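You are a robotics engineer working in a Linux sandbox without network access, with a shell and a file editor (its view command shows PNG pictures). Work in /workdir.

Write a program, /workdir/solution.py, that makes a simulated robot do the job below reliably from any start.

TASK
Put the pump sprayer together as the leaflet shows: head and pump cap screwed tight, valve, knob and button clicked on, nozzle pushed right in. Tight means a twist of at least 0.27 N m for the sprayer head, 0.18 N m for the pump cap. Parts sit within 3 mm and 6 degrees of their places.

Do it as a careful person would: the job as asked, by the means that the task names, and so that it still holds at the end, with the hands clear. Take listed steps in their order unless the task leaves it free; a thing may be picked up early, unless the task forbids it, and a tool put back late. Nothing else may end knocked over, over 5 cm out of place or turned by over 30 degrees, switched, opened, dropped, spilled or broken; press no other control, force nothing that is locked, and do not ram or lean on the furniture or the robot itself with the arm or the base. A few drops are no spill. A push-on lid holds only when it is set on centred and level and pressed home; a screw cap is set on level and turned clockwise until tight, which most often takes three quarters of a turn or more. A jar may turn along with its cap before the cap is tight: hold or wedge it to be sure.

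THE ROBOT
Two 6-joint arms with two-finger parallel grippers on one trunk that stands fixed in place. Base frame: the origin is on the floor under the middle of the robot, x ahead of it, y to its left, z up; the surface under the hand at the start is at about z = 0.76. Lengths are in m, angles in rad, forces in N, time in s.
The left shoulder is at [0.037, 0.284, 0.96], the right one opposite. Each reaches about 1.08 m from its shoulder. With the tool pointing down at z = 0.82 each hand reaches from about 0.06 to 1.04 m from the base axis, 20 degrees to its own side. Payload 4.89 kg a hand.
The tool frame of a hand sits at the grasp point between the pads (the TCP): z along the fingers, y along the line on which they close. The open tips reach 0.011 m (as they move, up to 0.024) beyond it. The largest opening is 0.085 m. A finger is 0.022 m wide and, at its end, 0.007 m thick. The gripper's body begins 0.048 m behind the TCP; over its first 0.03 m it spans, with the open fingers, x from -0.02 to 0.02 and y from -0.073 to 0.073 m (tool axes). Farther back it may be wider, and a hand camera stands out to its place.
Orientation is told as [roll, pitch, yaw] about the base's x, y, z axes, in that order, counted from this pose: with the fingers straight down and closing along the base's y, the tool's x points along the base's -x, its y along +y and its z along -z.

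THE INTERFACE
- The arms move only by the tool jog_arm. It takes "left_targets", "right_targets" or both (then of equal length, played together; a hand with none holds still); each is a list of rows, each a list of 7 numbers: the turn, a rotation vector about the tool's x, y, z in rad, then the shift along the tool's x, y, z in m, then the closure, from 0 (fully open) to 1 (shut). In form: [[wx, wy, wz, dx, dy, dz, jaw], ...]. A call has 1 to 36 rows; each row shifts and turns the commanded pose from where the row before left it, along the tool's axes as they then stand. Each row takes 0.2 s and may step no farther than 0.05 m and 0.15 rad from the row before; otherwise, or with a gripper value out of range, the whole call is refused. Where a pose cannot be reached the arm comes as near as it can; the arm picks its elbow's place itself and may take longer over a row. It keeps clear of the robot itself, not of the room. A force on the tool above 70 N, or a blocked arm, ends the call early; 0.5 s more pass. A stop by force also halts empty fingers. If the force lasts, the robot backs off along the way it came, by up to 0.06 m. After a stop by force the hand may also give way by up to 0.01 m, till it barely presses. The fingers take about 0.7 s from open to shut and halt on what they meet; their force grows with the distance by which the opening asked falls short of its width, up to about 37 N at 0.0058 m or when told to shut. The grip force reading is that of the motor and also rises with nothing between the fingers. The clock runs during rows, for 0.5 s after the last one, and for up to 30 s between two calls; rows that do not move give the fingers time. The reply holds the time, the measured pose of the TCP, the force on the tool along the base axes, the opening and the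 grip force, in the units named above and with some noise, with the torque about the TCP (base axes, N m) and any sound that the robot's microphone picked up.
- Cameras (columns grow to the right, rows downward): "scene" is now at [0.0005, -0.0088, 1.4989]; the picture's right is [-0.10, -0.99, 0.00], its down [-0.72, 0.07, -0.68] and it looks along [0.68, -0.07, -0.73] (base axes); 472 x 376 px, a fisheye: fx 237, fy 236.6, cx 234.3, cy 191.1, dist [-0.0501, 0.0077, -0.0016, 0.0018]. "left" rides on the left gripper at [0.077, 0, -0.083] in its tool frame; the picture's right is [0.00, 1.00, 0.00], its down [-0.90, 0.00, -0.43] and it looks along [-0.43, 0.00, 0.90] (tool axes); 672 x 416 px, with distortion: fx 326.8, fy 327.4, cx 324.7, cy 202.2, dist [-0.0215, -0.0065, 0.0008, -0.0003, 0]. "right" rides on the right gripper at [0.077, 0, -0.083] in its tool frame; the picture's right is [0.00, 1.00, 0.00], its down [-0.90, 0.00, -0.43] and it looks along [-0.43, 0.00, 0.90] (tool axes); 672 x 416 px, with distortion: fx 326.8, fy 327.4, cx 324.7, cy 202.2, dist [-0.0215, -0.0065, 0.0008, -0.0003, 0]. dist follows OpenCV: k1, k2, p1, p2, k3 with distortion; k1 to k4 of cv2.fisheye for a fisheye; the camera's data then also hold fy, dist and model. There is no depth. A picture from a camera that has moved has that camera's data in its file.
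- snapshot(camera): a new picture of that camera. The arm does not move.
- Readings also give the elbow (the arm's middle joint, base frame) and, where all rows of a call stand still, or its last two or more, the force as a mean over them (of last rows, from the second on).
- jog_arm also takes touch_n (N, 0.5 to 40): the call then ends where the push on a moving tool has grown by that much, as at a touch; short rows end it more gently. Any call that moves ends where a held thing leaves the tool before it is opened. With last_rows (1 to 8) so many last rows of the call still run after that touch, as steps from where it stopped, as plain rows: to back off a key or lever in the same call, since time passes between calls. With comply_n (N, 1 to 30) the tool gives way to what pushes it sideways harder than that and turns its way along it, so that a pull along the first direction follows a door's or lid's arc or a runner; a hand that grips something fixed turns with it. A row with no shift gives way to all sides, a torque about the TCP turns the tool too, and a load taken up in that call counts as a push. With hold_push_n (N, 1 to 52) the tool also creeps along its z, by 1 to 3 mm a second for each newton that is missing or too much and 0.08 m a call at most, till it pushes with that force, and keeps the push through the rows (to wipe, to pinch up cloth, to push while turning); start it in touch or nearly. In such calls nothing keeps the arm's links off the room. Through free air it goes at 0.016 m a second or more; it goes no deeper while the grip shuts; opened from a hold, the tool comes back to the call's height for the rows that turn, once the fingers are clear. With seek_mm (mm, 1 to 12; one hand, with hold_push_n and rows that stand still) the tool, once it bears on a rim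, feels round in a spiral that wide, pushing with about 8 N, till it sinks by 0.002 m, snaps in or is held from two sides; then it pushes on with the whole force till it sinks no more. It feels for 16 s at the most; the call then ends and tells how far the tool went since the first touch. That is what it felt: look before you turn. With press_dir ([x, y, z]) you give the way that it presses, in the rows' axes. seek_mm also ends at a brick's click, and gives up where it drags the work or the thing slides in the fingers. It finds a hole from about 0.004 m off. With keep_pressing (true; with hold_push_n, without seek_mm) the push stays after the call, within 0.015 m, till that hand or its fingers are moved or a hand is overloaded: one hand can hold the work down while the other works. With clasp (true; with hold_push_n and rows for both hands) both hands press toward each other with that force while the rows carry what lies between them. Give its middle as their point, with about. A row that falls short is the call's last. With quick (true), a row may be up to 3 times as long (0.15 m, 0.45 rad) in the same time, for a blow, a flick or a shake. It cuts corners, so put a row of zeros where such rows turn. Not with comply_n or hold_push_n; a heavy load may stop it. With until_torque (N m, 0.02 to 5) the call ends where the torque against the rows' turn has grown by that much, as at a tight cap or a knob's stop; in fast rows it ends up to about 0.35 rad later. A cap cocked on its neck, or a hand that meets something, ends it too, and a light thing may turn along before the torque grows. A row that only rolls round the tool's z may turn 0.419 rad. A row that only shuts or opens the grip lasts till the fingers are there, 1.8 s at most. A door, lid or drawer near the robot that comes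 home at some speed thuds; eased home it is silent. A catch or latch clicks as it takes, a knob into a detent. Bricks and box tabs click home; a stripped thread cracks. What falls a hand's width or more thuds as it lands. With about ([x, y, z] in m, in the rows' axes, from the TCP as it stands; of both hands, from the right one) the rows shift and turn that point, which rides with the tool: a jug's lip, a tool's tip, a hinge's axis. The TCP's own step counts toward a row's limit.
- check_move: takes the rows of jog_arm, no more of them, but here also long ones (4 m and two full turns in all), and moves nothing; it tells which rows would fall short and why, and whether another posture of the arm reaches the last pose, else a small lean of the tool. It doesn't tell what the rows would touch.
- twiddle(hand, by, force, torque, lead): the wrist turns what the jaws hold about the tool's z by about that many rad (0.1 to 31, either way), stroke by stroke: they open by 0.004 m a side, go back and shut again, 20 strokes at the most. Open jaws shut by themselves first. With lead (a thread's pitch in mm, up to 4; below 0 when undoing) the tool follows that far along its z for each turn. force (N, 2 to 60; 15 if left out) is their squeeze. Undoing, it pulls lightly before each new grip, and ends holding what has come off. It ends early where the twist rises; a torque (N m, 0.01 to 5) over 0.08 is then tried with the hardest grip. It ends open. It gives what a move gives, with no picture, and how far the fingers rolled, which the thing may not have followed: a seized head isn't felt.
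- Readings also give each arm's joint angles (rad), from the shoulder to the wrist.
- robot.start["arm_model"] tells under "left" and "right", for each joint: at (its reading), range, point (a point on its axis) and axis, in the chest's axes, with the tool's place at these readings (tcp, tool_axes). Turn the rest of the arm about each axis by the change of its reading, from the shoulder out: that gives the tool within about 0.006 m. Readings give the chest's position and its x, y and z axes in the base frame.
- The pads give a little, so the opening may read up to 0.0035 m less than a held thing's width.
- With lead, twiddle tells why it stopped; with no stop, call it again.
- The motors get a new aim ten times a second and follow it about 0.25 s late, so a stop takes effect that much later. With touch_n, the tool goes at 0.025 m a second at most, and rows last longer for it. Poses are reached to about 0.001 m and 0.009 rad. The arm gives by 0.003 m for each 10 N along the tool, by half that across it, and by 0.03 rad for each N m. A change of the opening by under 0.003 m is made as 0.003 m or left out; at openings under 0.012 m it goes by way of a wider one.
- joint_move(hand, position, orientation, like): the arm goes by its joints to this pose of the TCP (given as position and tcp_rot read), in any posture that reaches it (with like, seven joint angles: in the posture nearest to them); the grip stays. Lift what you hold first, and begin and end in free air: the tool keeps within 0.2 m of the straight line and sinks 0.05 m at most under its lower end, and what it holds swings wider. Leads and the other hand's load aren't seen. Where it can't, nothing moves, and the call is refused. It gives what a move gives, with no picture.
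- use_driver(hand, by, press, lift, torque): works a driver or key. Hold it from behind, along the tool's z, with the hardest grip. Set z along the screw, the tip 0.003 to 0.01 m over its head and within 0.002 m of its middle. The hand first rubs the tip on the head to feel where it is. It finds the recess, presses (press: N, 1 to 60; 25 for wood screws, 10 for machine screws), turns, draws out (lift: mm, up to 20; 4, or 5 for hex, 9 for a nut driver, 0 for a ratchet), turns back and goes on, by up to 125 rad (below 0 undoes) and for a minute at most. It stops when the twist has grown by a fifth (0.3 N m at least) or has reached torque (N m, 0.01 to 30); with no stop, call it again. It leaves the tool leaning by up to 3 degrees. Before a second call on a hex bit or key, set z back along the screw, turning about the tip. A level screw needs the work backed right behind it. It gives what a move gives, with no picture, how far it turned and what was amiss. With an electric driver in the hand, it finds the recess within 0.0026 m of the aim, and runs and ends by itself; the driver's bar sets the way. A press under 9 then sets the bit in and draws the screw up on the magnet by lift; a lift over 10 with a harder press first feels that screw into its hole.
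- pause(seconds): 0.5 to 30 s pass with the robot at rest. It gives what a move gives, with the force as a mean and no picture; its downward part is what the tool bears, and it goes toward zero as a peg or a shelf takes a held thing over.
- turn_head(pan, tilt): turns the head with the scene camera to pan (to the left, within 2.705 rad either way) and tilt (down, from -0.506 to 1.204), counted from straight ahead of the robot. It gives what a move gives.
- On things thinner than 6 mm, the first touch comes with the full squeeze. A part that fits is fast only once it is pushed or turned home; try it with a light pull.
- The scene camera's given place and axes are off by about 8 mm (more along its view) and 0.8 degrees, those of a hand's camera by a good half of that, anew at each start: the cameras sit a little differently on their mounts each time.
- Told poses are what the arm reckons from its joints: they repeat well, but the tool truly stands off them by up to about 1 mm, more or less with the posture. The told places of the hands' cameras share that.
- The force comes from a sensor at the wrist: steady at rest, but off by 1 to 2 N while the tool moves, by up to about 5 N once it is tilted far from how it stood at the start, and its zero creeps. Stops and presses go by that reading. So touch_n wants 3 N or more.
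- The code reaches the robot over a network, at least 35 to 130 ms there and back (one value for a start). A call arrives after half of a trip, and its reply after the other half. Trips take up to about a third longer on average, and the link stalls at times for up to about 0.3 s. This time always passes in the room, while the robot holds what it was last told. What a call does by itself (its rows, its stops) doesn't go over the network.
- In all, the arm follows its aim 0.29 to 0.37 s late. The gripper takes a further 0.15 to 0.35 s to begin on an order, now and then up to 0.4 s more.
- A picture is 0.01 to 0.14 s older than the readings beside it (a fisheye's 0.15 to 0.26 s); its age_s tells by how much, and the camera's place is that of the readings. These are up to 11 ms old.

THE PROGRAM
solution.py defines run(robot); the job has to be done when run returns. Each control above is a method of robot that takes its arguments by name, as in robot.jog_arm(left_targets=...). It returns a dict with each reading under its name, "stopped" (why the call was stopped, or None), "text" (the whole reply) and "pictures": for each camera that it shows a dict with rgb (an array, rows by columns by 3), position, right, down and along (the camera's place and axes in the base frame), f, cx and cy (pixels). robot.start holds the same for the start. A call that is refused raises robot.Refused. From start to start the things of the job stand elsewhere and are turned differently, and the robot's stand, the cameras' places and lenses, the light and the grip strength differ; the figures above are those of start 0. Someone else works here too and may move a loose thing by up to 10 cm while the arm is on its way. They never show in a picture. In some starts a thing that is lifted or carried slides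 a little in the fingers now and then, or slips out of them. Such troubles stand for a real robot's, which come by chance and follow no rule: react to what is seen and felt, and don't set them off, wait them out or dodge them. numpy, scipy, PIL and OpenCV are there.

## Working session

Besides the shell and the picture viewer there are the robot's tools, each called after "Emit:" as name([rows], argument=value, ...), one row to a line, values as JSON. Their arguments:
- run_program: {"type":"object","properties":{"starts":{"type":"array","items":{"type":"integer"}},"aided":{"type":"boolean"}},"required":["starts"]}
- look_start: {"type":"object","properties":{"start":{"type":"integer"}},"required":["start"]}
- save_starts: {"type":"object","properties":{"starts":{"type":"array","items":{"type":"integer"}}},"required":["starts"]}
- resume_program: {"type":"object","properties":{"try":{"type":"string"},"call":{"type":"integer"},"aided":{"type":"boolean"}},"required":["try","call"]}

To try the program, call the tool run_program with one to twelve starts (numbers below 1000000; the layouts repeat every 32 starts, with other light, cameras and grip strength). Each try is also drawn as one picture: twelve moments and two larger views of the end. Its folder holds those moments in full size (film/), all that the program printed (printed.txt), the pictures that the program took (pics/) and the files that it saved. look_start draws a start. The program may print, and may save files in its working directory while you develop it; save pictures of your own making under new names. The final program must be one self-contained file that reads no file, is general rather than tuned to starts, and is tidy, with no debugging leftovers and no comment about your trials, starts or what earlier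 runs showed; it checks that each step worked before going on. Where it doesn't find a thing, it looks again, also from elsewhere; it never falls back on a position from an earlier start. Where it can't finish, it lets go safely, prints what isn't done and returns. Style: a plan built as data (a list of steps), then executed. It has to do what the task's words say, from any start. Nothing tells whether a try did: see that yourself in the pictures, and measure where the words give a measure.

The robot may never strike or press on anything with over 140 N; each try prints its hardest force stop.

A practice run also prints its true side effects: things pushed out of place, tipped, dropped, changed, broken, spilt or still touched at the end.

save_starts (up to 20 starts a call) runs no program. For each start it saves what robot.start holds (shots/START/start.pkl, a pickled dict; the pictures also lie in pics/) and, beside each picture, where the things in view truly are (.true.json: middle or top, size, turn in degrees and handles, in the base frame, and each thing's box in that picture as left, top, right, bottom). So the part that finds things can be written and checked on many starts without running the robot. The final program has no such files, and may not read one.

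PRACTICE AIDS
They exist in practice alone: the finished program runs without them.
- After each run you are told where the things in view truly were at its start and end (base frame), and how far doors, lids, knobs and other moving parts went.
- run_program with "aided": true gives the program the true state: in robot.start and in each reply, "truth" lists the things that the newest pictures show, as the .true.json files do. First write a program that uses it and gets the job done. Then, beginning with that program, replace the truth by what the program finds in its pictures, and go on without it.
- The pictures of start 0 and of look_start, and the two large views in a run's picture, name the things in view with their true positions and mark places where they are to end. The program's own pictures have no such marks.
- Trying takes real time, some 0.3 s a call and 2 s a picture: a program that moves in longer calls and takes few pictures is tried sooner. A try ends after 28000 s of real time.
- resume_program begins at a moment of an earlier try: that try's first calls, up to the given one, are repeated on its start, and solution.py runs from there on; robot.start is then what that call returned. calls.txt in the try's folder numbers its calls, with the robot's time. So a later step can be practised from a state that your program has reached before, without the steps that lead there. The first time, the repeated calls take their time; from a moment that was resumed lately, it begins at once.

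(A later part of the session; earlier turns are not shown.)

```bash
cd /workdir && cat src/d_arm.py src/e_bench.py
```

```text
from c_view import *


# ---------------------------------------------------------------- the arms

DOWN = np.diag([-1.0, 1.0, -1.0])  # the tool's axes with the fingers straight down


class Trouble(Exception):
    """Something did not go as planned."""


def level(yaw=0.0, pitch=0.0):
    """The tool's axes, turned from straight down: a pitch below zero lifts the fingers toward the yaw."""
    return turn(Z * yaw) @ turn(Y * pitch) @ DOWN


class Arm:
    """An arm's geometry, with the elbow up and the wrist the way round in which it starts."""

    def __init__(self, model, chest):
        points, across = np.array(model['point']) + chest, np.array(model['axis'][1])
        tcp, along = np.array(model['tcp']) + chest, np.array(model['tool_axes'][2])
        self.base, self.limits = points[0], np.array(model['range'])
        self.hand_length = (tcp - points[5]) @ along
        joints = np.array([points[1], points[3], points[5], tcp - self.hand_length * along]) - self.base
        self.offsets = joints @ across
        self.lengths = np.linalg.norm(np.diff(joints - np.outer(self.offsets, across), axis=0), axis=1)

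    def posture(self, tools):
        """For each tool pose: its (heading, pitch, roll, spin), how far the joints are from their limits, the links."""
        upper, fore, link_length = self.lengths
        wrist = tools[:, :3, 3] - self.hand_length * tools[:, :3, 2]
        x, y, z = (wrist - self.base).T
        heading = np.arctan2(y, x) - np.arcsin(np.clip(self.offsets[3] / np.hypot(x, y), -1, 1))
        out, across = (np.c_[np.cos(heading + a), np.sin(heading + a), 0 * z] for a in (0, QUARTER))
        own = np.einsum('nji,njk->nik', np.stack([out, across, 0 * out + Z], 2), tools[:, :3, :3]) @ DOWN
        pitch, roll = np.arctan2(own[:, 0, 2], own[:, 2, 2]), np.arcsin(np.clip(-own[:, 1, 2], -1, 1))
        spin = np.arctan2(own[:, 1, 0], own[:, 1, 1])
        knuckle = wrist - link_length * (np.cos(pitch)[:, None] * out - np.sin(pitch)[:, None] * Z)
        radius, height = np.sum((knuckle - self.base) * out, 1), (knuckle - self.base)[:, 2]
        span = np.hypot(radius, height)
        bend = np.arccos(np.clip((span ** 2 - upper ** 2 - fore ** 2) / (2 * upper * fore), -1, 1))
        lean = np.arctan2(radius, height) - np.arctan2(fore * np.sin(bend), upper + fore * np.cos(bend))
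        spare = np.min([np.minimum(angle - low, high - angle) for angle, (low, high) in (
            (heading, (-1.7, 1.7)), (lean, self.limits[1]), (bend, (0.3, self.limits[3, 1])),
            (lean + bend - pitch, self.limits[4]), (roll, (-1.3, 1.3)), (spin, self.limits[6]))], axis=0)
        elbow = self.base + upper * (np.sin(lean)[:, None] * out + np.cos(lean)[:, None] * Z)
        inner, outer = self.offsets[0] * across, (self.offsets[1] - self.offsets[3]) * across
        links = np.stack([
            (self.base + inner, elbow + inner), (elbow + inner, elbow + outer + self.offsets[3] * across),
            (elbow + self.offsets[1] * across, knuckle + outer), (knuckle + outer, knuckle + 0.02 * across),
            (knuckle, wrist), (wrist - 0.02 * tools[:, :3, 2], wrist + 0.06 * tools[:, :3, 2])])
        return np.c_[heading, pitch, roll, spin], spare, links.transpose(2, 0, 1, 3)

    LINK_RADII = (0.06, 0.06, 0.047, 0.044, 0.044, 0.044)

    def between(self, start, end, step=0.012):
        """Tool poses on a straight line, turning so that the wrist's joints move evenly."""
        angles = self.posture(np.array([start, end]))[0]
        length = max(np.linalg.norm(end[:3, 3] - start[:3, 3]), 0.18 * np.linalg.norm(angles[1] - angles[0]))
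        return self.blend(start, end, np.linspace(0, 1, 2 + int(length / step)))

    def blend(self, start, end, shares):
        angles = self.posture(np.array([start, end]))[0]
        angles = angles[0] + shares[:, None] * (angles[1] - angles[0])
        tools = np.tile(np.eye(4), (len(shares), 1, 1))
        tools[:, :3, :3] = (Rotation.from_euler('z', angles[:, :1])
                            * Rotation.from_euler('YXZ', angles[:, 1:])).as_matrix() @ DOWN
        tools[:, :3, 3] = start[:3, 3] + shares[:, None] * (end[:3, 3] - start[:3, 3])
        return tools

    def solids(self, tool, gap):
        """The arm and its hand, as something to be hidden by or to keep clear of."""
        found = [solid for shape in gripper(round(gap / MM)) for solid in shape.at(tool)]
        for (start, end), radius in zip(self.posture(tool[None])[2][0], self.LINK_RADII):
            way = unit(end - start) * radius * 0.8
            found += beam(start - way, end + way, radius)
        return found


class Space:
    """Where one arm may go: it knows the obstacles, the other arm and what the hand carries."""

    def __init__(self, arm, solids, other_solids, gap, load=np.zeros((0, 3))):
        self.arm, self.things, self.other = arm, Shape(solids), Shape(other_solids)
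        points, berth = hand_points(round(gap / MM))
        self.points, self.berth = np.vstack([points, load]), np.r_[berth, np.zeros(len(load))]

    def room(self, tools, most=0.02):
        """For each tool pose, the clearance that is left (below zero where it collides or cannot be reached)."""
        _, spare, links = self.arm.posture(tools)
        left = np.full(len(tools), -1.0)
        shares = np.linspace(0, 1, 7)[:, None]
        radii = np.repeat(self.arm.LINK_RADII, len(shares))
        for chunk in np.array_split(np.nonzero(spare > 0.04)[0], 1 + len(tools) // 16):
            if len(chunk):
                hand = (self.points @ tools[chunk, :3, :3].transpose(0, 2, 1) + tools[chunk, None, :3, 3]).reshape(-1, 3)
                limbs = (links[chunk, :, :1] + shares * (links[chunk, :, 1:] - links[chunk, :, :1])).reshape(-1, 3)
                left[chunk] = np.min([
                    (shape.distance(points, most + np.max(berth)).reshape(len(chunk), -1) - berth).min(1)
                    for shape, points, berth in ((self.things, hand, self.berth), (self.things, limbs, radii + 0.01),
                                                 (self.other, hand, 0.02), (self.other, limbs, radii + 0.025))], axis=0)
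        return left

    def passes(self, start, end, margin):
        """Whether the straight way keeps the margin, or near its ends as much as they have."""
        tools = self.arm.between(start, end)
        spin = self.arm.posture(tools)[0][:, 3]
        if np.abs(np.diff(spin)).max() > 1:
            return False
        room = self.room(tools)
        steps = np.arange(len(tools)) * 1.5 * MM - MM
        need = np.minimum(margin, np.minimum(room[0] + steps, room[-1] + steps[::-1]))
        return bool(np.all(room >= np.maximum(need, -0.05)))

    def route(self, start, end, margin=0.015):
        """Way points from start to end: straight if that is free, else over or round the obstacles."""
        if self.passes(start, end, margin):
            return [end]
        low = max(start[2, 3], end[2, 3])
        for height, back in sorted(itertools.product((0, 0.04, 0.09, 0.15, 0.22, 0.3), (0, 0.08, 0.16, 0.26)), key=sum):
            top = [shifted(pose, (-back, 0, low + height - pose[2, 3])) for pose in (start, end)]
            half = self.arm.blend(*top, np.array([0.5]))[0]
            for stops in ([half], top, [top[0], frame(start[:3, :3], half[:3, 3]), half, top[1]]):
                if (self.room(np.array(stops)).min() > min(margin, 0.005)
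                        and all(self.passes(a, b, margin) for a, b in zip([start] + stops, stops + [end]))):
                    return stops + [end]
        return None


class Robot:
    """The robot's controls in terms of tool poses, with its latest readings."""

    def __init__(self, link):
        self.link, self.reading = link, link.start
        chest = np.array(link.start['chest position'])
        self.arms = {hand: Arm(link.start['arm_model'][hand], chest) for hand in HANDS}
        self.cameras = {hand: Camera() for hand in HANDS}
        self.aims = {hand: self.tool(hand) for hand in HANDS}
        self.closures = dict.fromkeys(HANDS, 0.0)

    def tool(self, hand):
        axes = Rotation.from_euler('xyz', self.reading[hand + '_tcp_rot']).as_matrix() @ DOWN
        return frame(axes, self.reading[hand + '_position'])

    def gap(self, hand):
        return float(np.clip(self.reading[hand + '_finger_gap'], 0, FULL_GAP))

    def force(self, hand):
        return np.array(self.reading[hand + '_ft_force'])

    def torque(self, hand):
        return np.array(self.reading[hand + '_ft_torque'])

    def solids(self, hand):
        return self.arms[hand].solids(self.tool(hand), self.gap(hand))

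    def picture(self, hand):
        picture = self.link.snapshot(camera=hand)['pictures'][hand]
        return View(picture, hand, self.cameras[hand], {h: self.tool(h) for h in HANDS},
                    self.solids('left') + self.solids('right'))

    def follow(self, hand, poses, **options):
        """Lead the tool through the poses, one row each. Tells why it was stopped, if it was."""
        for first in range(0, len(poses), 36):
            rows, aim = [], self.aims[hand]
            for pose in poses[first:first + 36]:
                step, aim = inverse(aim) @ pose, pose
                rows.append([*np.round(np.r_[turn_of(step[:3, :3]), step[:3, 3]], 7).tolist(), self.closures[hand]])
            self.reading = self.link.jog_arm(**{hand + '_targets': rows}, **options)
            miss = difference(self.tool(hand), aim)
            arrived = np.linalg.norm(miss[3:]) < 1.5 * MM and np.linalg.norm(miss[:3]) < 0.015
            plain = arrived and not self.reading['stopped'] and 'hold_push_n' not in options
            self.aims[hand] = nudged(aim, 0.25 * miss) if plain else self.tool(hand)
            if self.reading['stopped']:
                return self.reading['stopped']
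        return None

    def glide(self, hand, stops, speed=0.2, **options):
        """Go through the way points on straight lines, easing into each."""
        arm, poses, start = self.arms[hand], [], self.aims[hand]
        for end in stops:
            fine = arm.between(start, end, 0.004)
            turns = Rotation.from_matrix(fine[:-1, :3, :3].transpose(0, 2, 1) @ fine[1:, :3, :3]).magnitude()
            rows = max(np.linalg.norm(end[:3, 3] - start[:3, 3]) / (0.2 * speed), turns.max() * len(turns) / 0.135)
            ramp = np.minimum(1, np.minimum(*(np.arange(1, math.ceil(rows) + 2)[::s] / 2 for s in (1, -1))))
            poses += list(arm.blend(start, end, np.cumsum(ramp) / ramp.sum())) + [end]
            start = end
        return self.follow(hand, poses, **options)

    def open_to(self, hand, gap):
        """Set the fingers' opening; at zero they shut with their whole force."""
        self.closures[hand] = float(np.clip(1 - gap / FULL_GAP, 0, 1))
        self.follow(hand, [self.aims[hand]] * 2)
from d_arm import *


# ---------------------------------------------------------------- the bench

SIDE = {'left': 1, 'right': -1}
OTHER = {'left': 'right', 'right': 'left'}

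# Survey pictures of each hand: (x, y) looked at on its half of the board, distance, tilt of the view, its bearing.
SURVEY = (((0, 0.22), 0.36, 0.0, 0.0), ((0.02, 0.14), 0.33, 0.75, 0.0), ((0, 0.16), 0.33, 0.45, -1.5),
          ((0.03, 0.2), 0.36, 0.2, 2.6), ((0, 0.2), 0.34, 0.2, 1.3))


def viewpoint(target, distance, tilt, bearing):
    """The tool pose whose camera sees the target clear of the fingers, `tilt` off the vertical, toward `bearing`."""
    axes = level(bearing, 0.3 - tilt)
    way = turn(Z * bearing) @ (X * math.sin(tilt) - Z * math.cos(tilt))
    return frame(axes, target - distance * way - axes @ CAMERA[:3, 3])


def find_board(views):
    """The board's pose, roughly: where a rectangle of its size is most surely greener than what is round it."""
    cell, half = 4 * MM, np.array([0.125, 0.38])
    grid = np.stack(np.meshgrid(np.arange(0.25, 1.15, cell), np.arange(-0.8, 0.8, cell), [BOARD_HEIGHT],
                                indexing='ij'), -1)[:, :, 0]
    found = []
    for yaw in np.radians(np.arange(-12, 13, 2)):
        points, steps = (grid - grid.mean((0, 1))) @ turn(Z * yaw).T + grid.mean((0, 1)), 0
        for view in views:
            pixels = view.project(points)
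            red = np.where(view.covers(pixels), sample(view.tint(), pixels)[..., 0], np.nan)
            steps = steps + np.nan_to_num(np.clip([np.roll(red, -2, k) - np.roll(red, 2, k) for k in (0, 1)], -0.2, 0.2))
        n = np.round(half / cell).astype(int)
        long, short = cv2.blur(steps[0], (2 * n[1], 1)), cv2.blur(steps[1], (1, 2 * n[0]))
        score = (np.roll(long, -n[0], 0) - np.roll(long, n[0], 0) + np.roll(short, -n[1], 1) - np.roll(short, n[1], 1))
        found.append((score.max(), frame(turn(Z * yaw), points[np.unravel_index(score.argmax(), score.shape)])))
    return max(found, key=lambda pair: pair[0])


class Bench:
    """What is known of the bench and the things on it, and the moves that keep clear of them."""

    def __init__(self, robot):
        self.robot, self.bodies, self.views = robot, {}, []
        self.holding, self.random = set(), np.random.default_rng(0)

    def obstacles(self, without=()):
        """The solids of all that is not in a hand."""
        if 'board' not in self.bodies:
            return box((300, 1500), (-900, 900), (700, 940)) + box((850, 1500), (-900, 900), (940, 1040))
        board = self.bodies['board'].pose
        solids = GROUND.at(board)
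        for name, body in self.bodies.items():
            if name not in without and not body.hand:
                solids += (EASEL if name == 'leaflet' else body.shape).at(body.pose)
        return solids

    def space(self, hand, gap=None, without=(), load=None, alone=False):
        """The free space of an arm; `alone` takes the other arm to be parked."""
        robot, other = self.robot, OTHER[hand]
        held = [body for body in self.bodies.values() if body.hand == hand]
        if load is None:
            load = np.vstack([apply(body.pose, body.shape.skin(5 * MM)) for body in held] + [np.zeros((0, 3))])
        other_solids = robot.arms[other].solids(self.parking(other), FULL_GAP) if alone else robot.solids(other)
        other_solids += [solid for body in self.bodies.values() if body.hand == other and not alone
                         for solid in body.shape.at(robot.tool(other) @ body.pose)]
        return Space(robot.arms[hand], self.obstacles(without), other_solids,
                     robot.gap(hand) if gap is None else gap, load)

    @staticmethod
    def parking(hand):
        return frame(level(), (0.38, 0.42 * SIDE[hand], 1.12))

    def is_free(self, hand):
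        """Whether the hand holds nothing, so that it may be sent away."""
        return hand not in self.holding and all(body.hand != hand for body in self.bodies.values())

    def park(self, hand):
        if np.linalg.norm(difference(self.robot.tool(hand), self.parking(hand))) > 0.02:
            self.travel(hand, self.parking(hand), make_way=False)

    def travel(self, hand, goal, speed=0.2, make_way=True):
        """Go to a pose through free air, parking the other arm if it is in the way."""
        stops = self.space(hand).route(self.robot.aims[hand], goal)
        if stops is None and make_way and self.is_free(OTHER[hand]):
            self.park(OTHER[hand])
            stops = self.space(hand).route(self.robot.aims[hand], goal)
        if stops is None:
            raise Trouble(f'no free way for the {hand} arm')
        stopped = self.robot.glide(hand, stops, speed)
        if stopped or np.linalg.norm(difference(self.robot.tool(hand), goal)[3:]) > 5 * MM:
            raise Trouble(f'the {hand} arm did not arrive: {stopped}')

    def move(self, hand, stops, speed=0.08, **options):
        """Go straight through way points that are known to be free of things. Tells why it was stopped, if it was."""
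        robot, other = self.robot, OTHER[hand]
        tools = np.vstack([robot.arms[hand].between(a, b) for a, b in zip([robot.aims[hand]] + stops, stops)])
        if self.is_free(other) and Space(robot.arms[hand], [], robot.solids(other), robot.gap(hand)).room(tools).min() < -0.005:
            self.park(other)
        return robot.glide(hand, stops, speed, **options)

    def look_from(self, hand, goals):
        """A picture from the first of these poses that is free, or None."""
        goals = np.array(goals)
        for goal in goals[self.space(hand, alone=True).room(goals) > 0.012]:
            self.travel(hand, goal)
            return self.robot.picture(hand)
        return None

    def observe(self, hand, points, subjects, views, tilts, distances=(0.17, 0.21, 0.26)):
        """One more picture of the points, from where it adds most to these views; None if there is no such place.

        The bodies named in `subjects` are not counted as standing in the way.
        """
        robot, target, other = self.robot, points.mean(0), OTHER[hand]
        alone, now = self.is_free(other), {h: robot.tool(h) for h in HANDS}
        if robot.closures[hand] > 0 and self.is_free(hand):
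            self.travel_open(hand)
        goals = np.array([viewpoint(target, *where) for where in
                          itertools.product(distances, tilts, np.radians(np.arange(-180, 180, 15)))])
        angles, spare, _ = robot.arms[hand].posture(goals)
        here = robot.arms[hand].posture(now[hand][None])[0][0]
        hiders = Shape([solid for body in self.known(*subjects) for solid in
                        body.shape.at(now[body.hand] @ body.pose if body.hand else body.pose)]
                       + ([] if alone else robot.solids(other)))

        def telling(eye):
            way, distance = unit(target - eye), np.linalg.norm(target - eye)
            free = np.mean(hiders.cast(eye, unit(points - eye)) > np.linalg.norm(points - eye, axis=1) - MM)
            return (np.eye(3) - np.outer(way, way)) * (free * 0.2 / distance) ** 2

        known = 0.08 * np.eye(3) + sum(telling(view.pose[:3, 3]) for view in views)
        gains = [np.linalg.slogdet(known + telling(apply(goal, CAMERA[:3, 3])))[1] - 0.12 * np.abs(angle - here).sum()
                 - 0.15 * angle[2] ** 2 if left > 0.12 else -math.inf for goal, angle, left in zip(goals, angles, spare)]
        space, tries = self.space(hand, alone=alone), 6
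        for k in np.argsort(gains)[::-1]:
            if gains[k] == -math.inf or not tries:
                break
            if space.room(goals[k:k + 1])[0] > 0.01:
                tries -= 1
                if space.route(robot.aims[hand], goals[k]):
                    if alone and self.space(hand).room(goals[k:k + 1])[0] < 0.01:
                        self.park(other)
                    self.travel(hand, goals[k])
                    return robot.picture(hand)
        return None

    def travel_open(self, hand):
        self.robot.closures[hand] = 0.0

    def survey(self):
        """Find the board, the tank and the leaflet, and learn how the cameras sit and how they show colours."""
        views = [self.look_from(hand, [frame(level(), (0.56, 0.24 * SIDE[hand], 1.17))]) for hand in HANDS]
        score, pose = find_board(views)
        board, tank = Body(BOARD, pose), Body(TANK, pose @ TANK_PLACE)
        self.bodies.update(board=board, tank=tank, room=Body(ROOM, pose), leaflet=Body(LEAFLET, pose @ place(125, -360, -8)))
        for hand in HANDS:
            self.park(OTHER[hand])
            for (x, y), distance, tilt, bearing in SURVEY:
                target = apply(pose, (x, y * SIDE[hand], 0))
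                views.append(self.look_from(hand, [
                    viewpoint(target, distance + more, tilt * less, bearing * SIDE[hand] * less)
                    for less in (1, 0.8, 0.6, 0.4) for more in (0, 0.03, 0.06)]))
        self.views = [view for view in views if view]
        self.calibrate()

    def calibrate(self):
        views, board, tank = self.views, self.bodies['board'], self.bodies['tank']
        flat = (0.002, 0.002, 0.03, 0.01, 0.01, 0.5 * MM)
        fit(views, [(board, flat)], [tank], (20, 14, 10), slack=3 * MM)
        tank.pose = board.pose @ TANK_PLACE
        matches = fit(views, [(board, flat), (tank, (0.001, 0.001, 0.02, 3 * MM, 3 * MM, 0.5 * MM))], [],
                      (12, 8, 5, 3, 2, 2), slack=0.3 * MM, calibrate=True)
        if min(match.share for match in matches) < 0.55:
            raise Trouble('the board and the tank do not look as expected')
        self.bodies['room'].pose = board.pose
        spots = apply(board.pose, self.random.uniform((-0.12, -0.37, MM), (0.12, 0.37, MM), (600, 3)))
        for hand, camera in self.robot.cameras.items():
            camera.board_tint = np.median(np.vstack([
                sample(view.tint(), view.project(spots))[view.sees(spots, view.hiders([board, tank]))]
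                for view in views if view.hand == hand]), axis=0)
        leaflets = [Body(LEAFLET, board.pose @ place(x, -360, -8)) for x in range(135, 216, 16)]
        shares = [fit(views, [(leaflet, (0.003, 0.003, 0.1, 0.02, 0.02, MM))], self.known('leaflet'),
                      (14, 10, 6, 4, 2), 0.01 * MM)[0].share for leaflet in leaflets]
        if max(shares) > 0.5:
            self.bodies['leaflet'] = leaflets[int(np.argmax(shares))]

    def known(self, *without):
        return [body for name, body in self.bodies.items() if name not in without]
```

```bash
cd /workdir && cat src/f_grasp.py src/g_steps.py; echo ------; cat dev/ck.py dev/exp.py dev/rec.py solution.py
```

```text
from e_bench import *


# ---------------------------------------------------------------- choosing how to hold a part

@dataclass(frozen=True)
class Zone:
    """A stretch along a part's z that the pads may close on, in mm. A flat one is gripped across one way only."""
    low: float
    high: float
    width: float
    y: float = 0
    across: float = None
    cost: float = 0


@dataclass(frozen=True, eq=False)
class Part:
    """A part: what it looks like, where it may be gripped, and its seat in the frame of the thing that takes it.

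    It first meets that thing `entry` above the seat, and may be let go of `shorts` above it.
    """
    name: str
    shape: Shape
    colour: str
    zones: tuple
    host: str
    seat: np.ndarray
    entry: float
    shorts: tuple = (0,)
    is_round: bool = True


@dataclass
class Grasp:
    """A way to pick a part up: the tool's pose on it, the openings, and the way points in and out."""
    hand: str
    tool: np.ndarray
    width: float
    opening: float
    before: np.ndarray
    after: list


def spun(angles):
    """Frames turned about z."""
    return np.array([frame(turn(Z * angle)) for angle in angles])


@functools.cache
def pad_points(gap_mm):
    """Points on the edges of the fingers' last joints."""
    fingers = gripper(gap_mm)[0]
    return fingers.surface(*fingers.creases(6 * MM)[:2])


def finger_room(shape, tools, gap, most=6 * MM):
    points = pad_points(round(gap / MM))
    return np.concatenate([shape.distance((points @ some[:, :3, :3].transpose(0, 2, 1) + some[:, None, :3, 3]).reshape(-1, 3),
                                          most).reshape(len(some), -1).min(1)
                           for some in np.array_split(tools, 1 + len(tools) // 200)]) if len(tools) else np.zeros(0)


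@functools.cache
def holds(zone):
    """Tool poses on a zone, closing along the part's y, and how poor the pads' purchase is in each."""
    poses, costs = [], []
    line = np.linspace(-0.5, 0.5, 40) * (zone.high - zone.low)
    for slant, side, depth in itertools.product(np.radians(np.arange(0, 136, 15)), (-9, -6, -3, 0, 3, 6, 9),
                                                (0, 2, 4, 6, 8.5, 11, 15, 20)):
        aside, deep = side + line * math.sin(slant), depth + line * math.cos(slant)
        covered = np.mean(np.clip(np.minimum(11 - np.abs(aside), deep) / 2.5, 0, 1)) * (zone.high - zone.low)
        if covered > min(7, 0.45 * (zone.high - zone.low)) and (slant or not side):
            axes = turn(Y * slant) @ DOWN
            spot = np.array([side * MM, 0, tip_of(zone.width * MM) - depth * MM])
            poses.append(frame(axes, Z * (zone.low + zone.high) / 2 * MM - axes @ spot))
            costs.append(zone.cost + 8 / min(covered, 16) + 0.02 * abs(side) + 0.002 * (depth - 10) ** 2)
    return np.array(poses), np.array(costs)


def grips(part, pose):
    """All ways to hold the part as it lies: (cost, tool pose in the part's frame, width, opening), cheapest first."""
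    flat = math.atan2(pose[2, 1], pose[2, 0])
    for zone in part.zones:
        poses, costs = holds(zone)
        angles = flat + np.radians(np.arange(0, 360, 15)) if zone.across is None else zone.across + np.array([0, math.pi])
        own = (place(y=zone.y) @ spun(angles)[:, None] @ poses).reshape(-1, 4, 4)
        tools = pose @ own
        slant, lean = np.arccos(-own[:, 2, 2]), np.arccos(np.clip(-tools[:, 2, 2], -1, 1))
        costs = np.tile(costs, len(angles)) + 0.25 * slant ** 2 + 0.8 * lean ** 2 + 4 * tools[:, 2, 1] ** 2
        keep = (lean < 1.25) & (np.abs(tools[:, 2, 1]) < 0.55)
        yield own[keep], costs[keep], zone.width * MM


class Planner:
    """Finds grasps that are free where the part lies and where it is to go."""

    def __init__(self, bench, part):
        self.bench, self.part = bench, part
        self.things = Shape(bench.obstacles((part.name,)))
        self.spaces = functools.cache(lambda hand, gap: bench.space(hand, gap, (part.name,), np.zeros((0, 3)), True))

    def room(self, hand, gap, tools):
        return self.spaces(hand, round(gap, 4)).room(np.array(tools))

    def candidates(self, pose):
        """(cost, tool pose in the part's frame, width, opening) of the grips with room for the fingers."""
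        found = []
        for own, costs, width in grips(self.part, pose):
            room = finger_room(self.things, pose @ own, width)
            keep = room > 0.8 * MM
            keep[keep] = finger_room(self.part.shape, own[keep], width + 2 * MM) > 0.2 * MM
            own, costs, room = own[keep], costs[keep], room[keep]
            for play, price in ((0.018, 0), (0.012, 0.15), (0.007, 0.6)):
                left = np.minimum(room, finger_room(self.things, pose @ own, width + play))
                found += [(cost + price + 0.9 * MM / free, grip, width, width + play)
                          for cost, grip, free in zip(costs, own, left) if free > 0.8 * MM]
        return sorted(found, key=lambda entry: entry[0])

    def placings(self, hand, held, width, seats):
        """The tool poses at which a part so held can be let go of, with the height above the seat; best first."""
        arm, part = self.bench.robot.arms[hand], self.part
        for short in part.shorts:
            tools = seats @ frame(origin=Z * short) @ held
            angles, spare, _ = arm.posture(tools)
            room = np.minimum(*(finger_room(self.things, tools, width + play) for play in (0, 0.006)))
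            costs = 0.6 * angles[:, 2] ** 2 + 0.1 * angles[:, 3] ** 2 + 0.3 * angles[:, 1] + 2 * MM / np.maximum(room, 1e-6)
            for i in [i for i in np.argsort(costs) if spare[i] > 0.15 and room[i] > 0.4 * MM][:5]:
                above = [shifted(tools[i], seats[i, :3, 2] * (part.entry - short + 0.03) * k) for k in (0.15, 0.5, 1)]
                if self.room(hand, width + 0.006, [tools[i], tools[i] @ place(z=-30)] + above).min() > 0.4 * MM:
                    yield seats[i], short

    def way_in(self, hand, tool, opening):
        """A pose from which the open fingers come straight onto the part, or None."""
        arm, body = self.bench.robot.arms[hand], Shape(self.part.shape.at(self.bench.bodies[self.part.name].pose))
        for way in (-tool[:3, 2], Z, unit(Z - tool[:3, 2])):
            tools = arm.between(tool, shifted(tool, 0.05 * way), 0.006)
            if self.room(hand, opening, tools).min() > 0.8 * MM and finger_room(body, tools, opening).min() > 1.5 * MM:
                return tools[-1]
        return None

    def way_out(self, hand, tool, width):
        """Way points that take the part clear of all round it, or None."""
        arm, pose = self.bench.robot.arms[hand], self.bench.bodies[self.part.name].pose
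        load = apply(inverse(tool) @ pose, self.part.shape.skin(6 * MM))
        first, raised = (self.things.distance(apply(tool, load) + Z * up, 0.01) for up in (0, 2 * MM))
        outside = np.minimum(first, raised) > -0.5 * MM
        load, need = load[outside], np.minimum(first[outside], 1.5 * MM) - 0.7 * MM
        along = unit(pose[:3, 2] * (1, 1, 0) + 1e-6 * X)
        draws = [turn(Z * k * QUARTER) @ along * length for length in (0.03, 0.06, 0.09, 0.12, 0.16) for k in range(4)]
        for shifts in [[0.045 * Z]] + [[0.005 * Z, draw + 0.005 * Z, draw + 0.045 * Z] for draw in draws]:
            stops = [shifted(tool, shift) for shift in shifts]
            tools = np.vstack([arm.between(a, b, 0.005) for a, b in zip([tool] + stops, stops)])
            high = np.array([shifted(stops[-1], Z * height) for height in np.arange(0, 0.1, 0.008)])
            if (all(np.all(self.things.distance(apply(t, load), 0.003) > need) for t in (*high, *tools))
                    and self.room(hand, width, tools[::2]).min() > 0.5 * MM):
                return stops
        return None

    def choose(self, seats, hands=HANDS, tries=400):
        """The cheapest grasp with which the part can be brought to one of the seats, or None."""
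        pose, placeable = self.bench.bodies[self.part.name].pose, {}
        options = [(cost + 0.6 * (SIDE[hand] * -pose[1, 3]), hand, grip @ flip, width, opening)
                   for cost, grip, width, opening in self.candidates(pose) for hand in hands
                   for flip in spun((0, math.pi))]
        for hand in hands:
            mine = [k for k, option in enumerate(options) if option[1] == hand]
            if mine:
                angles, spare, _ = self.bench.robot.arms[hand].posture(pose @ np.array([options[k][2] for k in mine]))
                for k, angle, left in zip(mine, angles, spare):
                    options[k] = (options[k][0] + 0.03 * angle[3] ** 2 + (math.inf if left < 0.12 else 0.05 / left),
                                  *options[k][1:])
        for cost, hand, grip, width, opening in sorted(options, key=lambda option: option[0]):
            key = (hand, width, *np.round(grip[2 if self.part.is_round else slice(3)], 4).ravel(),
                   round(math.hypot(*grip[:2, 3]), 4))
            if cost == math.inf or not tries:
                break
            if placeable.get(key, True):
                tool, tries = pose @ grip, tries - 1
                if min(self.room(hand, gap, [tool])[0] for gap in (width, opening)) < 0.8 * MM:
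                    continue
                if key not in placeable:
                    placeable[key] = next(self.placings(hand, grip, width, seats), None) is not None
                before = self.way_in(hand, tool, opening) if placeable[key] else None
                after = self.way_out(hand, tool, width) if before is not None else None
                if after:
                    self.cost = cost
                    return Grasp(hand, tool, width, opening, before, after)
        return None


PARTS = {part.name: part for part in (
    Part('valve', VALVE, 'red', (Zone(0, 11, 15.8),), 'tank', BOSS @ place(z=117.4), 8.2 * MM, (0, 2 * MM)),
    Part('head', HEAD, 'blue', (Zone(16, 39, 53.6), Zone(0, 15.8, 58.6, cost=0.1), Zone(-20, 10, 16.8, -71.3, 0, 0.5),
                                Zone(20.5, 36.6, 19, -48, QUARTER, 0.8)),
         'tank', place(z=129.1), 16.3 * MM, (7.5 * MM,), False),
    Part('barrel', BARREL, 'grey', (Zone(-9.5, 0, 32), Zone(-34, -11, 24.2), Zone(-55, -33, 24.2, cost=0.8)),
         'head', place(z=60), 169 * MM, (0, 8 * MM, 26 * MM, 48 * MM)),
    Part('rod', ROD, None, (Zone(112, 135, 7.8),), 'barrel', place(z=-95), 95 * MM),
    Part('cap', CAP, 'black', (Zone(0, 23.8, 42.6),), 'head', place(z=40), 60 * MM, (3 * MM,)),
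    Part('knob', KNOB, 'red', (Zone(15, 25, 42),), 'rod', place(z=123), 12 * MM),
    Part('button', BUTTON, 'yellow', (Zone(0, 13.2, 19),), 'head', PIN @ place(z=37), 8 * MM, (0, 2 * MM)),
    Part('nozzle', NOZZLE, 'yellow', (Zone(0, 29.7, 16), Zone(8, 22, 16), Zone(17, 29.7, 16)), 'head', SPOUT @ place(z=55.7), 26 * MM, (0, 10 * MM)))}
from f_grasp import *


# ---------------------------------------------------------------- the work

LOOSE = (0.3, 0.3, 0.3, 0.01, 0.01, 0.01)  # how far a lying part may be off: turns, then shifts
IN_HAND = (0.04, 0.15, 0.04, 3 * MM, 1 * MM, 3 * MM)
SEATED = (0.004, 0.004, 0.02, 1 * MM, 1 * MM, 1 * MM)
ALL_ROUND = spun(np.radians(np.arange(0, 360, 15)))


class Job(Bench):
    def find_all(self):
        board = self.bodies['board'].pose
        for name, at in (('rod', ROD_PLACE), ('nozzle', NOZZLE_PLACE)):
            self.bodies[name] = Body(PARTS[name].shape, board @ at, PARTS[name].colour)
            fit(self.views, [(self.bodies[name], (0.03, 0.03, 0.03, MM, MM, MM))], self.known(name), (3, 2, 2))
        for name in ('head', 'knob', 'button', 'valve', 'cap', 'barrel'):
            part, middle = PARTS[name], board[:2, 3]
            body, match = search(self.views, part.shape, part.colour, self.known(name), middle - (0.2, 0.5),
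                                 middle + (0.24, 0.5), (BOARD_HEIGHT - 8 * MM, BOARD_HEIGHT), self.random)
            if match.share > 0.5:
                self.bodies[name] = body

    def points_of(self, name, count=40):
        body = self.bodies[name]
        return apply(self.robot.tool(body.hand) @ body.pose if body.hand else body.pose,
                     scattered(body.shape.skin(4 * MM), count))

    def look_closely(self, name, hand, count=2, tilts=(0.25, 0.5, 0.75), spread=LOOSE):
        views, body = [], self.bodies[name]
        size = np.ptp(self.points_of(name), axis=0).max()
        for _ in range(count):
            view = self.observe(hand, self.points_of(name), (name,), views, tilts, np.array([0.16, 0.2, 0.25]) + 0.4 * size)
            views += [view] if view else []
        match = fit(views, [(body, spread)], self.known(name), (8, 4, 3, 2, 2))[0]
        return views, match

    def seats(self, part):
        return self.bodies[part.host].pose @ part.seat @ ALL_ROUND

    def pick(self, part, seats, views=()):
        robot, body = self.robot, self.bodies[part.name]
        grasp = Planner(self, part).choose(seats)
        hand = grasp.hand
        robot.closures[hand] = 1 - grasp.opening / FULL_GAP
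        self.travel(hand, grasp.before)
        own, old = inverse(body.pose) @ grasp.tool, grasp.tool
        view = robot.picture(hand)
        match = fit([*views, view], [(body, LOOSE)], self.known(part.name), (4, 3, 2, 2))[0]
        tool = body.pose @ own
        print('pick', part.name, hand, 'share %.2f' % match.share, difference(tool, old) * 1e3, 'opening', grasp.opening)
        stopped = self.move(hand, [shifted(tool, 0.02 * unit(grasp.before[:3, 3] - old[:3, 3])), tool], touch_n=8)
        print(' down', stopped, difference(robot.tool(hand), tool) * 1e3)
        robot.open_to(hand, 0)
        print(' gap', robot.gap(hand), grasp.width, robot.force(hand))
        body.hand, body.pose = hand, inverse(robot.tool(hand)) @ body.pose
        stopped = self.move(hand, [shifted(stop, tool[:3, 3] - old[:3, 3]) for stop in grasp.after])
        before = body.pose
        match = fit([robot.picture(hand)], [(body, IN_HAND)], self.known(part.name), (8, 4, 3, 2, 2))[0]
        print(' up', stopped, robot.gap(hand), 'in hand %.2f %d' % (match.share, match.count), difference(body.pose, before) * 1e3)
        return grasp

    def hover(self, part, seat, height):
        """The tool pose that holds the part so high above the seat."""
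        return seat @ frame(origin=Z * height) @ inverse(self.bodies[part.name].pose)

    def measure(self, part, seat, count=2, spread=IN_HAND):
        """Look at the held part and its seat with both hands' cameras; returns the seat as it is seen."""
        robot, body, host = self.robot, self.bodies[part.name], self.bodies[part.host]
        hand, own = body.hand, inverse(host.pose) @ seat
        skin = part.shape.skin(3 * MM)
        end = skin[skin[:, 2] < skin[:, 2].min() + 0.015]
        points = np.vstack([apply(pose, scattered(end, 20))
                            for pose in (robot.tool(hand) @ body.pose, seat @ frame(origin=Z * (part.entry + MM)))])
        views = [robot.picture(hand)]
        for _ in range(count):
            view = self.observe(OTHER[hand], points, (part.name,), views, (0.8, 1.05, 1.3))
            views += [view] if view else []
        before = body.pose, host.pose
        matches = fit(views, [(body, spread), (host, SEATED)], self.known(part.name, part.host), (8, 4, 3, 2, 2, 2),
                      0.4 * MM, focus=points.mean(0))
        print(' measure', len(views), [(round(m.share, 2), m.count) for m in matches], difference(body.pose, before[0]) * 1e3,
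              difference(host.pose, before[1]) * 1e3, [v.offset * 1e3 for v in views])
        self.latest = views
        return host.pose @ own

    def bring(self, part, seats, width):
        hand = self.bodies[part.name].hand
        seat, short = next(Planner(self, part).placings(hand, inverse(self.bodies[part.name].pose), width, seats))
        self.travel(hand, self.hover(part, seat, part.entry + 0.03))
        self.move(hand, [self.hover(part, seat, part.entry + 0.01)])
        return self.measure(part, seat), short

    def spin_of(self, hand, tool):
        return self.robot.arms[hand].posture(tool[None])[0][0, 3]

    def wind(self, hand, angle, stride, push=5, **options):
        """Turn the tool clockwise about its own axis, pressing lightly. Returns how far it went, and why it stopped."""
        robot, turned = self.robot, 0.0
        while turned < angle - 0.02:
            before, rows = robot.tool(hand), min(30, math.ceil((angle - turned) / stride))
            step = min(stride, (angle - turned) / rows)
            stopped = robot.follow(hand, [robot.aims[hand] @ place(rotation=Z * step * (k + 1)) for k in range(rows)],
                                   hold_push_n=push, **options)
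            turned += turn_of((inverse(before) @ robot.tool(hand))[:3, :3])[2]
            if stopped:
                return turned, stopped
        return turned, None
------
import pickle,copy,numpy as np,cv2
def save(job,tag):
    link=job.robot.link; job.robot.link=None
    vs=[v for v in job.views]+list(getattr(job,'latest',[]))
    for v in vs: v.maps={}
    pickle.dump((job,link.n),open(f'ck_{tag}.pkl','wb')); job.robot.link=link
    print('CHECKPOINT',tag,'call',link.n)
def load(link,path):
    job,n=pickle.load(open(path,'rb')); job.robot.link=link; link.n=n
    import b_models
    for k,b in job.bodies.items():
        if hasattr(b_models,k.upper()): b.shape=getattr(b_models,k.upper())
    return job
def say(job,tag=''):
    r=job.robot.reading; t=r['text']
    import re
    keep=[l for l in t.split('\n') if not re.match(r'(left|right)_|(left|right) joints|chest|head pan|clock',l)]
    print(tag,'>>',' / '.join(keep)[:300])
def truth(job,*names):
    for t in job.robot.link.last.get('truth',[]):
        if any(n in t['name'] for n in names): print('   TRUTH',t['name'],t['centre'],t['yaw'],t['tilt'])
def shot(job,views,names,out,size=200,scale=2):
    from data import draw,sheet
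    ims=[]
    for v in views:
        b=[job.bodies[n] for n in names]; im=draw(v,b,job.known(*names),scale)
        p=v.project(apply_(b[0].seen(v),b[0].shape.skin(.005)).mean(0))*scale
        ims.append(cv2.getRectSubPix(im,(size*scale,size*scale),tuple(map(float,p)))[::-1,::-1])
    sheet(ims,4,out)
def apply_(P,p): return p@P[:3,:3].T+P[:3,3]

def rel(job,name,seat,hand=None):
    from a_geom import inverse,turn_of
    b=job.bodies[name]; P=inverse(seat)@job.robot.tool(b.hand)@b.pose
    return np.r_[P[:3,3]*1e3,np.degrees(turn_of(P[:3,:3]))].round(1)
from g_steps import *
from ck import *
def put(j,name,forces=(),deep=-6,seats=None,look=True,release=True):
    r=j.robot; p=PARTS[name]; b=j.bodies[name]; print('=====',name)
    h='left' if b.pose[1,3]>j.bodies['tank'].pose[1,3] else 'right'; j.park(OTHER[h])
    views,m=j.look_closely(name,h); print(m.share); shot(j,views,[name],name+'0.png',200,2)
    g=j.pick(p,j.seats(p) if seats is None else seats,views); h=g.hand
    seat,short=j.bring(p,j.seats(p) if seats is None else seats,g.width); shot(j,j.latest,[name,p.host],name+'1.png',260,2); print('short',short)
    save(j,name+'_hover')
    j.move(h,[j.hover(p,seat,p.entry+4*MM)])
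    st=j.move(h,[j.hover(p,seat,short+deep*MM*(short<.004))],touch_n=6); say(j); print(rel(j,name,seat),r.force(h))
    d=(-seat[:3,2]@r.tool(h)[:3,:3]).tolist()
    for f in forces:
        st=r.follow(h,[r.aims[h]]*5,hold_push_n=f,press_dir=d); say(j,f); print(rel(j,name,seat),r.force(h),r.torque(h))
        if 'heard' in r.reading['text']: break
    r.picture(OTHER[h]); truth(j,name,'tank')
    if not release: return g,seat
    b.hand=None; b.pose=r.tool(h)@b.pose if forces==() and short<.004 else seat
    r.open_to(h,g.width+.012); say(j); j.move(h,[r.aims[h]@place(z=-50)]); r.picture(OTHER[h]); truth(j,name,'tank')
    if look:
        views,m=j.look_closely(name,OTHER[h],2,tilts=(.9,1.2),spread=(.03,.03,.03,.002,.002,.01)); print(m.share,(inverse(j.bodies[p.host].pose)@b.pose)[:3,3]*1e3,np.degrees(turn_of(b.pose[:3,:3])))
        shot(j,views,[name,p.host],name+'2.png',200,2)
    save(j,name)
    return g,seat
"""Recording wrapper for development."""
import pickle,time,sys,numpy as np
np.set_printoptions(precision=2,suppress=True,linewidth=200)
class Rec:
    def __init__(s,link,verbose=False):
        s._l=link; s.start=link.start; s.Refused=link.Refused; s.n=0; s.verbose=verbose; s.f=open('rec.pkl','wb'); pickle.dump(('start',{},link.start),s.f); s.last=link.start
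    def __getattr__(s,name):
        if name.startswith('_'): raise AttributeError(name)
        def call(**k):
            r=getattr(s._l,name)(**k); s.n+=1; s.last=r
            pickle.dump((name,k,r),s.f); s.f.flush()
            return r
        return call
def load(path):
    out=[]
    with open(path,'rb') as f:
        while True:
            try: out.append(pickle.load(f))
            except EOFError: return out
class Replay:
    class Refused(Exception): pass
        s.log=load(path); s.start=s.log[0][2]; s.n=0; s.last=s.start
    def __getattr__(s,name):
        if name.startswith('_'): raise AttributeError(name)
        def call(**k):
            s.n+=1
            if s.n>=len(s.log): raise EOFError('end of record')
            assert s.log[s.n][0]==name,(s.n,name,s.log[s.n][0])
            s.last=s.log[s.n][2]; return s.last
        return call
import sys,time
sys.path[:0]=['/workdir/src','/workdir/dev']
from exp import *
from rec import Rec
def run(link):
    j=load(Rec(link),'/workdir/runs/015_start32/ck_tight.pkl'); r=j.robot
    put(j,'barrel')
    put(j,'rod',(5,10,20),deep=-12)
```

View /workdir/runs/017_start32/rod2.png

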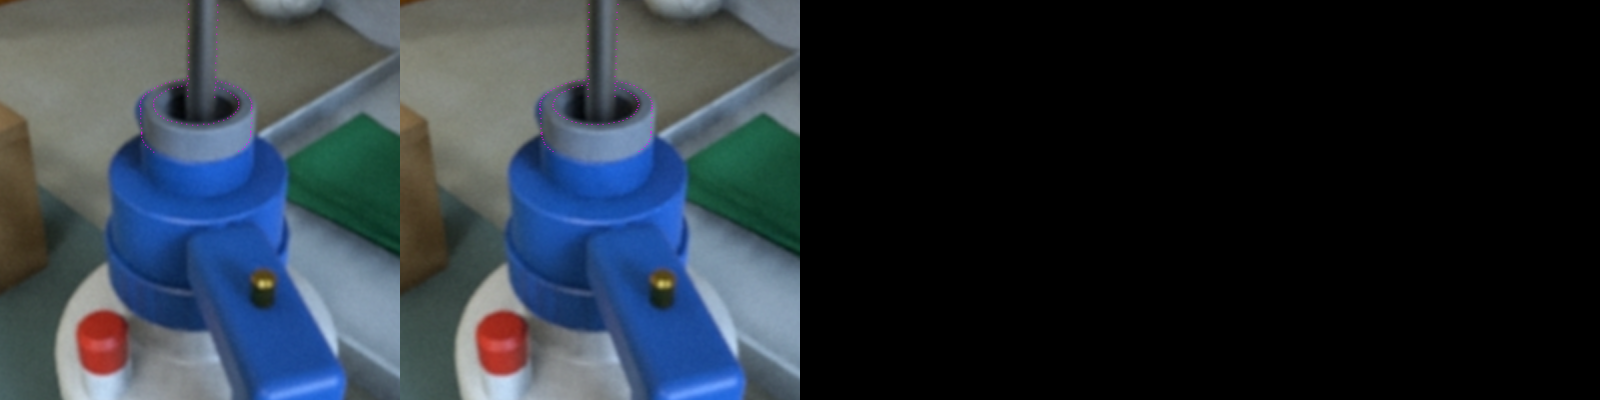

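View /workdir/start0/pics/000_scene.png

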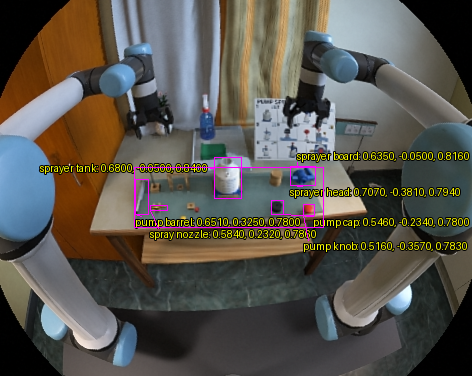

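```bash
cd /workdir && cat runs/017_start32/printed.txt | head -60; ls runs/017_start32; ls *.png /tmp/*.png 2>/dev/null | head -50
```

```text
===== barrel
0.8191032121582021
pick barrel left share 0.79 [-0.07 -0.59 -0.36  0.1  -0.02 -0.03] opening 0.0422
 down None [ 0.1   1.32 -0.3  -0.38  0.32  0.4 ]
 gap 0.0239 0.0242 [-0.1 -0.3  0.4]
 up None 0.0239 in hand 0.82 142 [ 0.12  0.19 -0.44  0.12  0.43 -0.1 ]
 measure 3 [(0.79, 535), (0.64, 546)] [ 1.13 -4.81 -4.12 -0.21 -0.27  0.3 ] [-0.92 -1.93 -3.18 -1.06 -0.59  0.55] [array([0., 0., 0.]), array([ 0.19,  0.01, -0.02]), array([0.  , 0.08, 0.02])]
short 0.048
CHECKPOINT barrel_hover call 193
 >> 
[-0.2 -0.3 48.3 -0.2  0.1  0.2] [-0.8  2.1 -1. ]
   TRUTH pump barrel [0.681, -0.05, 0.915] 62.0 0
   TRUTH sprayer tank [0.681, -0.049, 0.84] -91.0 0
 >> 
   TRUTH pump barrel [0.68, -0.049, 0.869] 58.0 0
   TRUTH sprayer tank [0.681, -0.049, 0.84] -91.0 0
0.690917724053109 [-0.49  0.57 61.69] [-1.08  0.44 14.88]
CHECKPOINT barrel call 205
===== rod
0.8140333863116758
pick rod left share 0.83 [-0.86 -3.97 -0.01 -0.29  0.04 -0.18] opening 0.025799999999999997
 down None [-1.36 -3.02 -2.03  0.97  0.05  0.38]
 gap 0.008 0.0078 [-0.4 -0.7  0.8]
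 up None 0.008 in hand 0.88 135 [  4.73 -13.78   0.05  -0.48  -0.2   -1.1 ]
 measure 3 [(0.75, 418), (0.71, 340)] [-1.25 12.41  0.    0.87  0.21 -0.68] [ 0.64  0.71 -0.43 -0.06 -0.31 -0.27] [array([ 0.01,  0.04, -0.08]), array([ 0.07, -0.01,  0.04]), array([-0.09, -0.58,  0.13])]
short 0
CHECKPOINT rod_hover call 223
 >> stopped in row 8 (left hand): the force on the tool changed by as much as was asked; the commanded pose now lies on the row's line, as far along as the tool got
[ 0.7 -0.4  1.2 -0.1 -0.  -0.1] [-0.1 -0.1  1.4]
5 >> 
[ 0.6 -0.2  1.1 -0.  -0.  -0.1] [-0.3  0.7  4.8] [ 0.1  -0.04  0.05]
10 >> 
[ 0.7 -0.   1.1 -0.  -0.  -0.1] [-0.5  0.6  8.6] [0.06 0.01 0.05]
20 >> 
[ 1.7 -0.1  1.   0.  -0.3 -0.1] [-1.1  0.4 19.3] [0.12 0.   0.05]
   TRUTH piston rod [0.681, -0.05, 0.93] -121.0 1
   TRUTH sprayer tank [0.681, -0.049, 0.84] -91.0 0
 >> 
   TRUTH piston rod [0.681, -0.051, 0.93] -121.0 0
   TRUTH sprayer tank [0.681, -0.05, 0.84] -91.0 0
0.6381587020445683 [  0.38   0.56 -96.91] [ -1.52   1.57 -30.15]
CHECKPOINT rod call 238
barrel0.png
barrel1.png
barrel2.png
calls.txt
ck_barrel.pkl
ck_barrel_hover.pkl
ck_rod.pkl
ck_rod_hover.pkl
film
film.png
pics
printed.txt
rec.pkl
rod0.png
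rod1.png
rod2.png
solution.py
/tmp/a.png
/tmp/b.png
/tmp/c.png
/tmp/m.png
/tmp/m1.png
/tmp/m2.png
```

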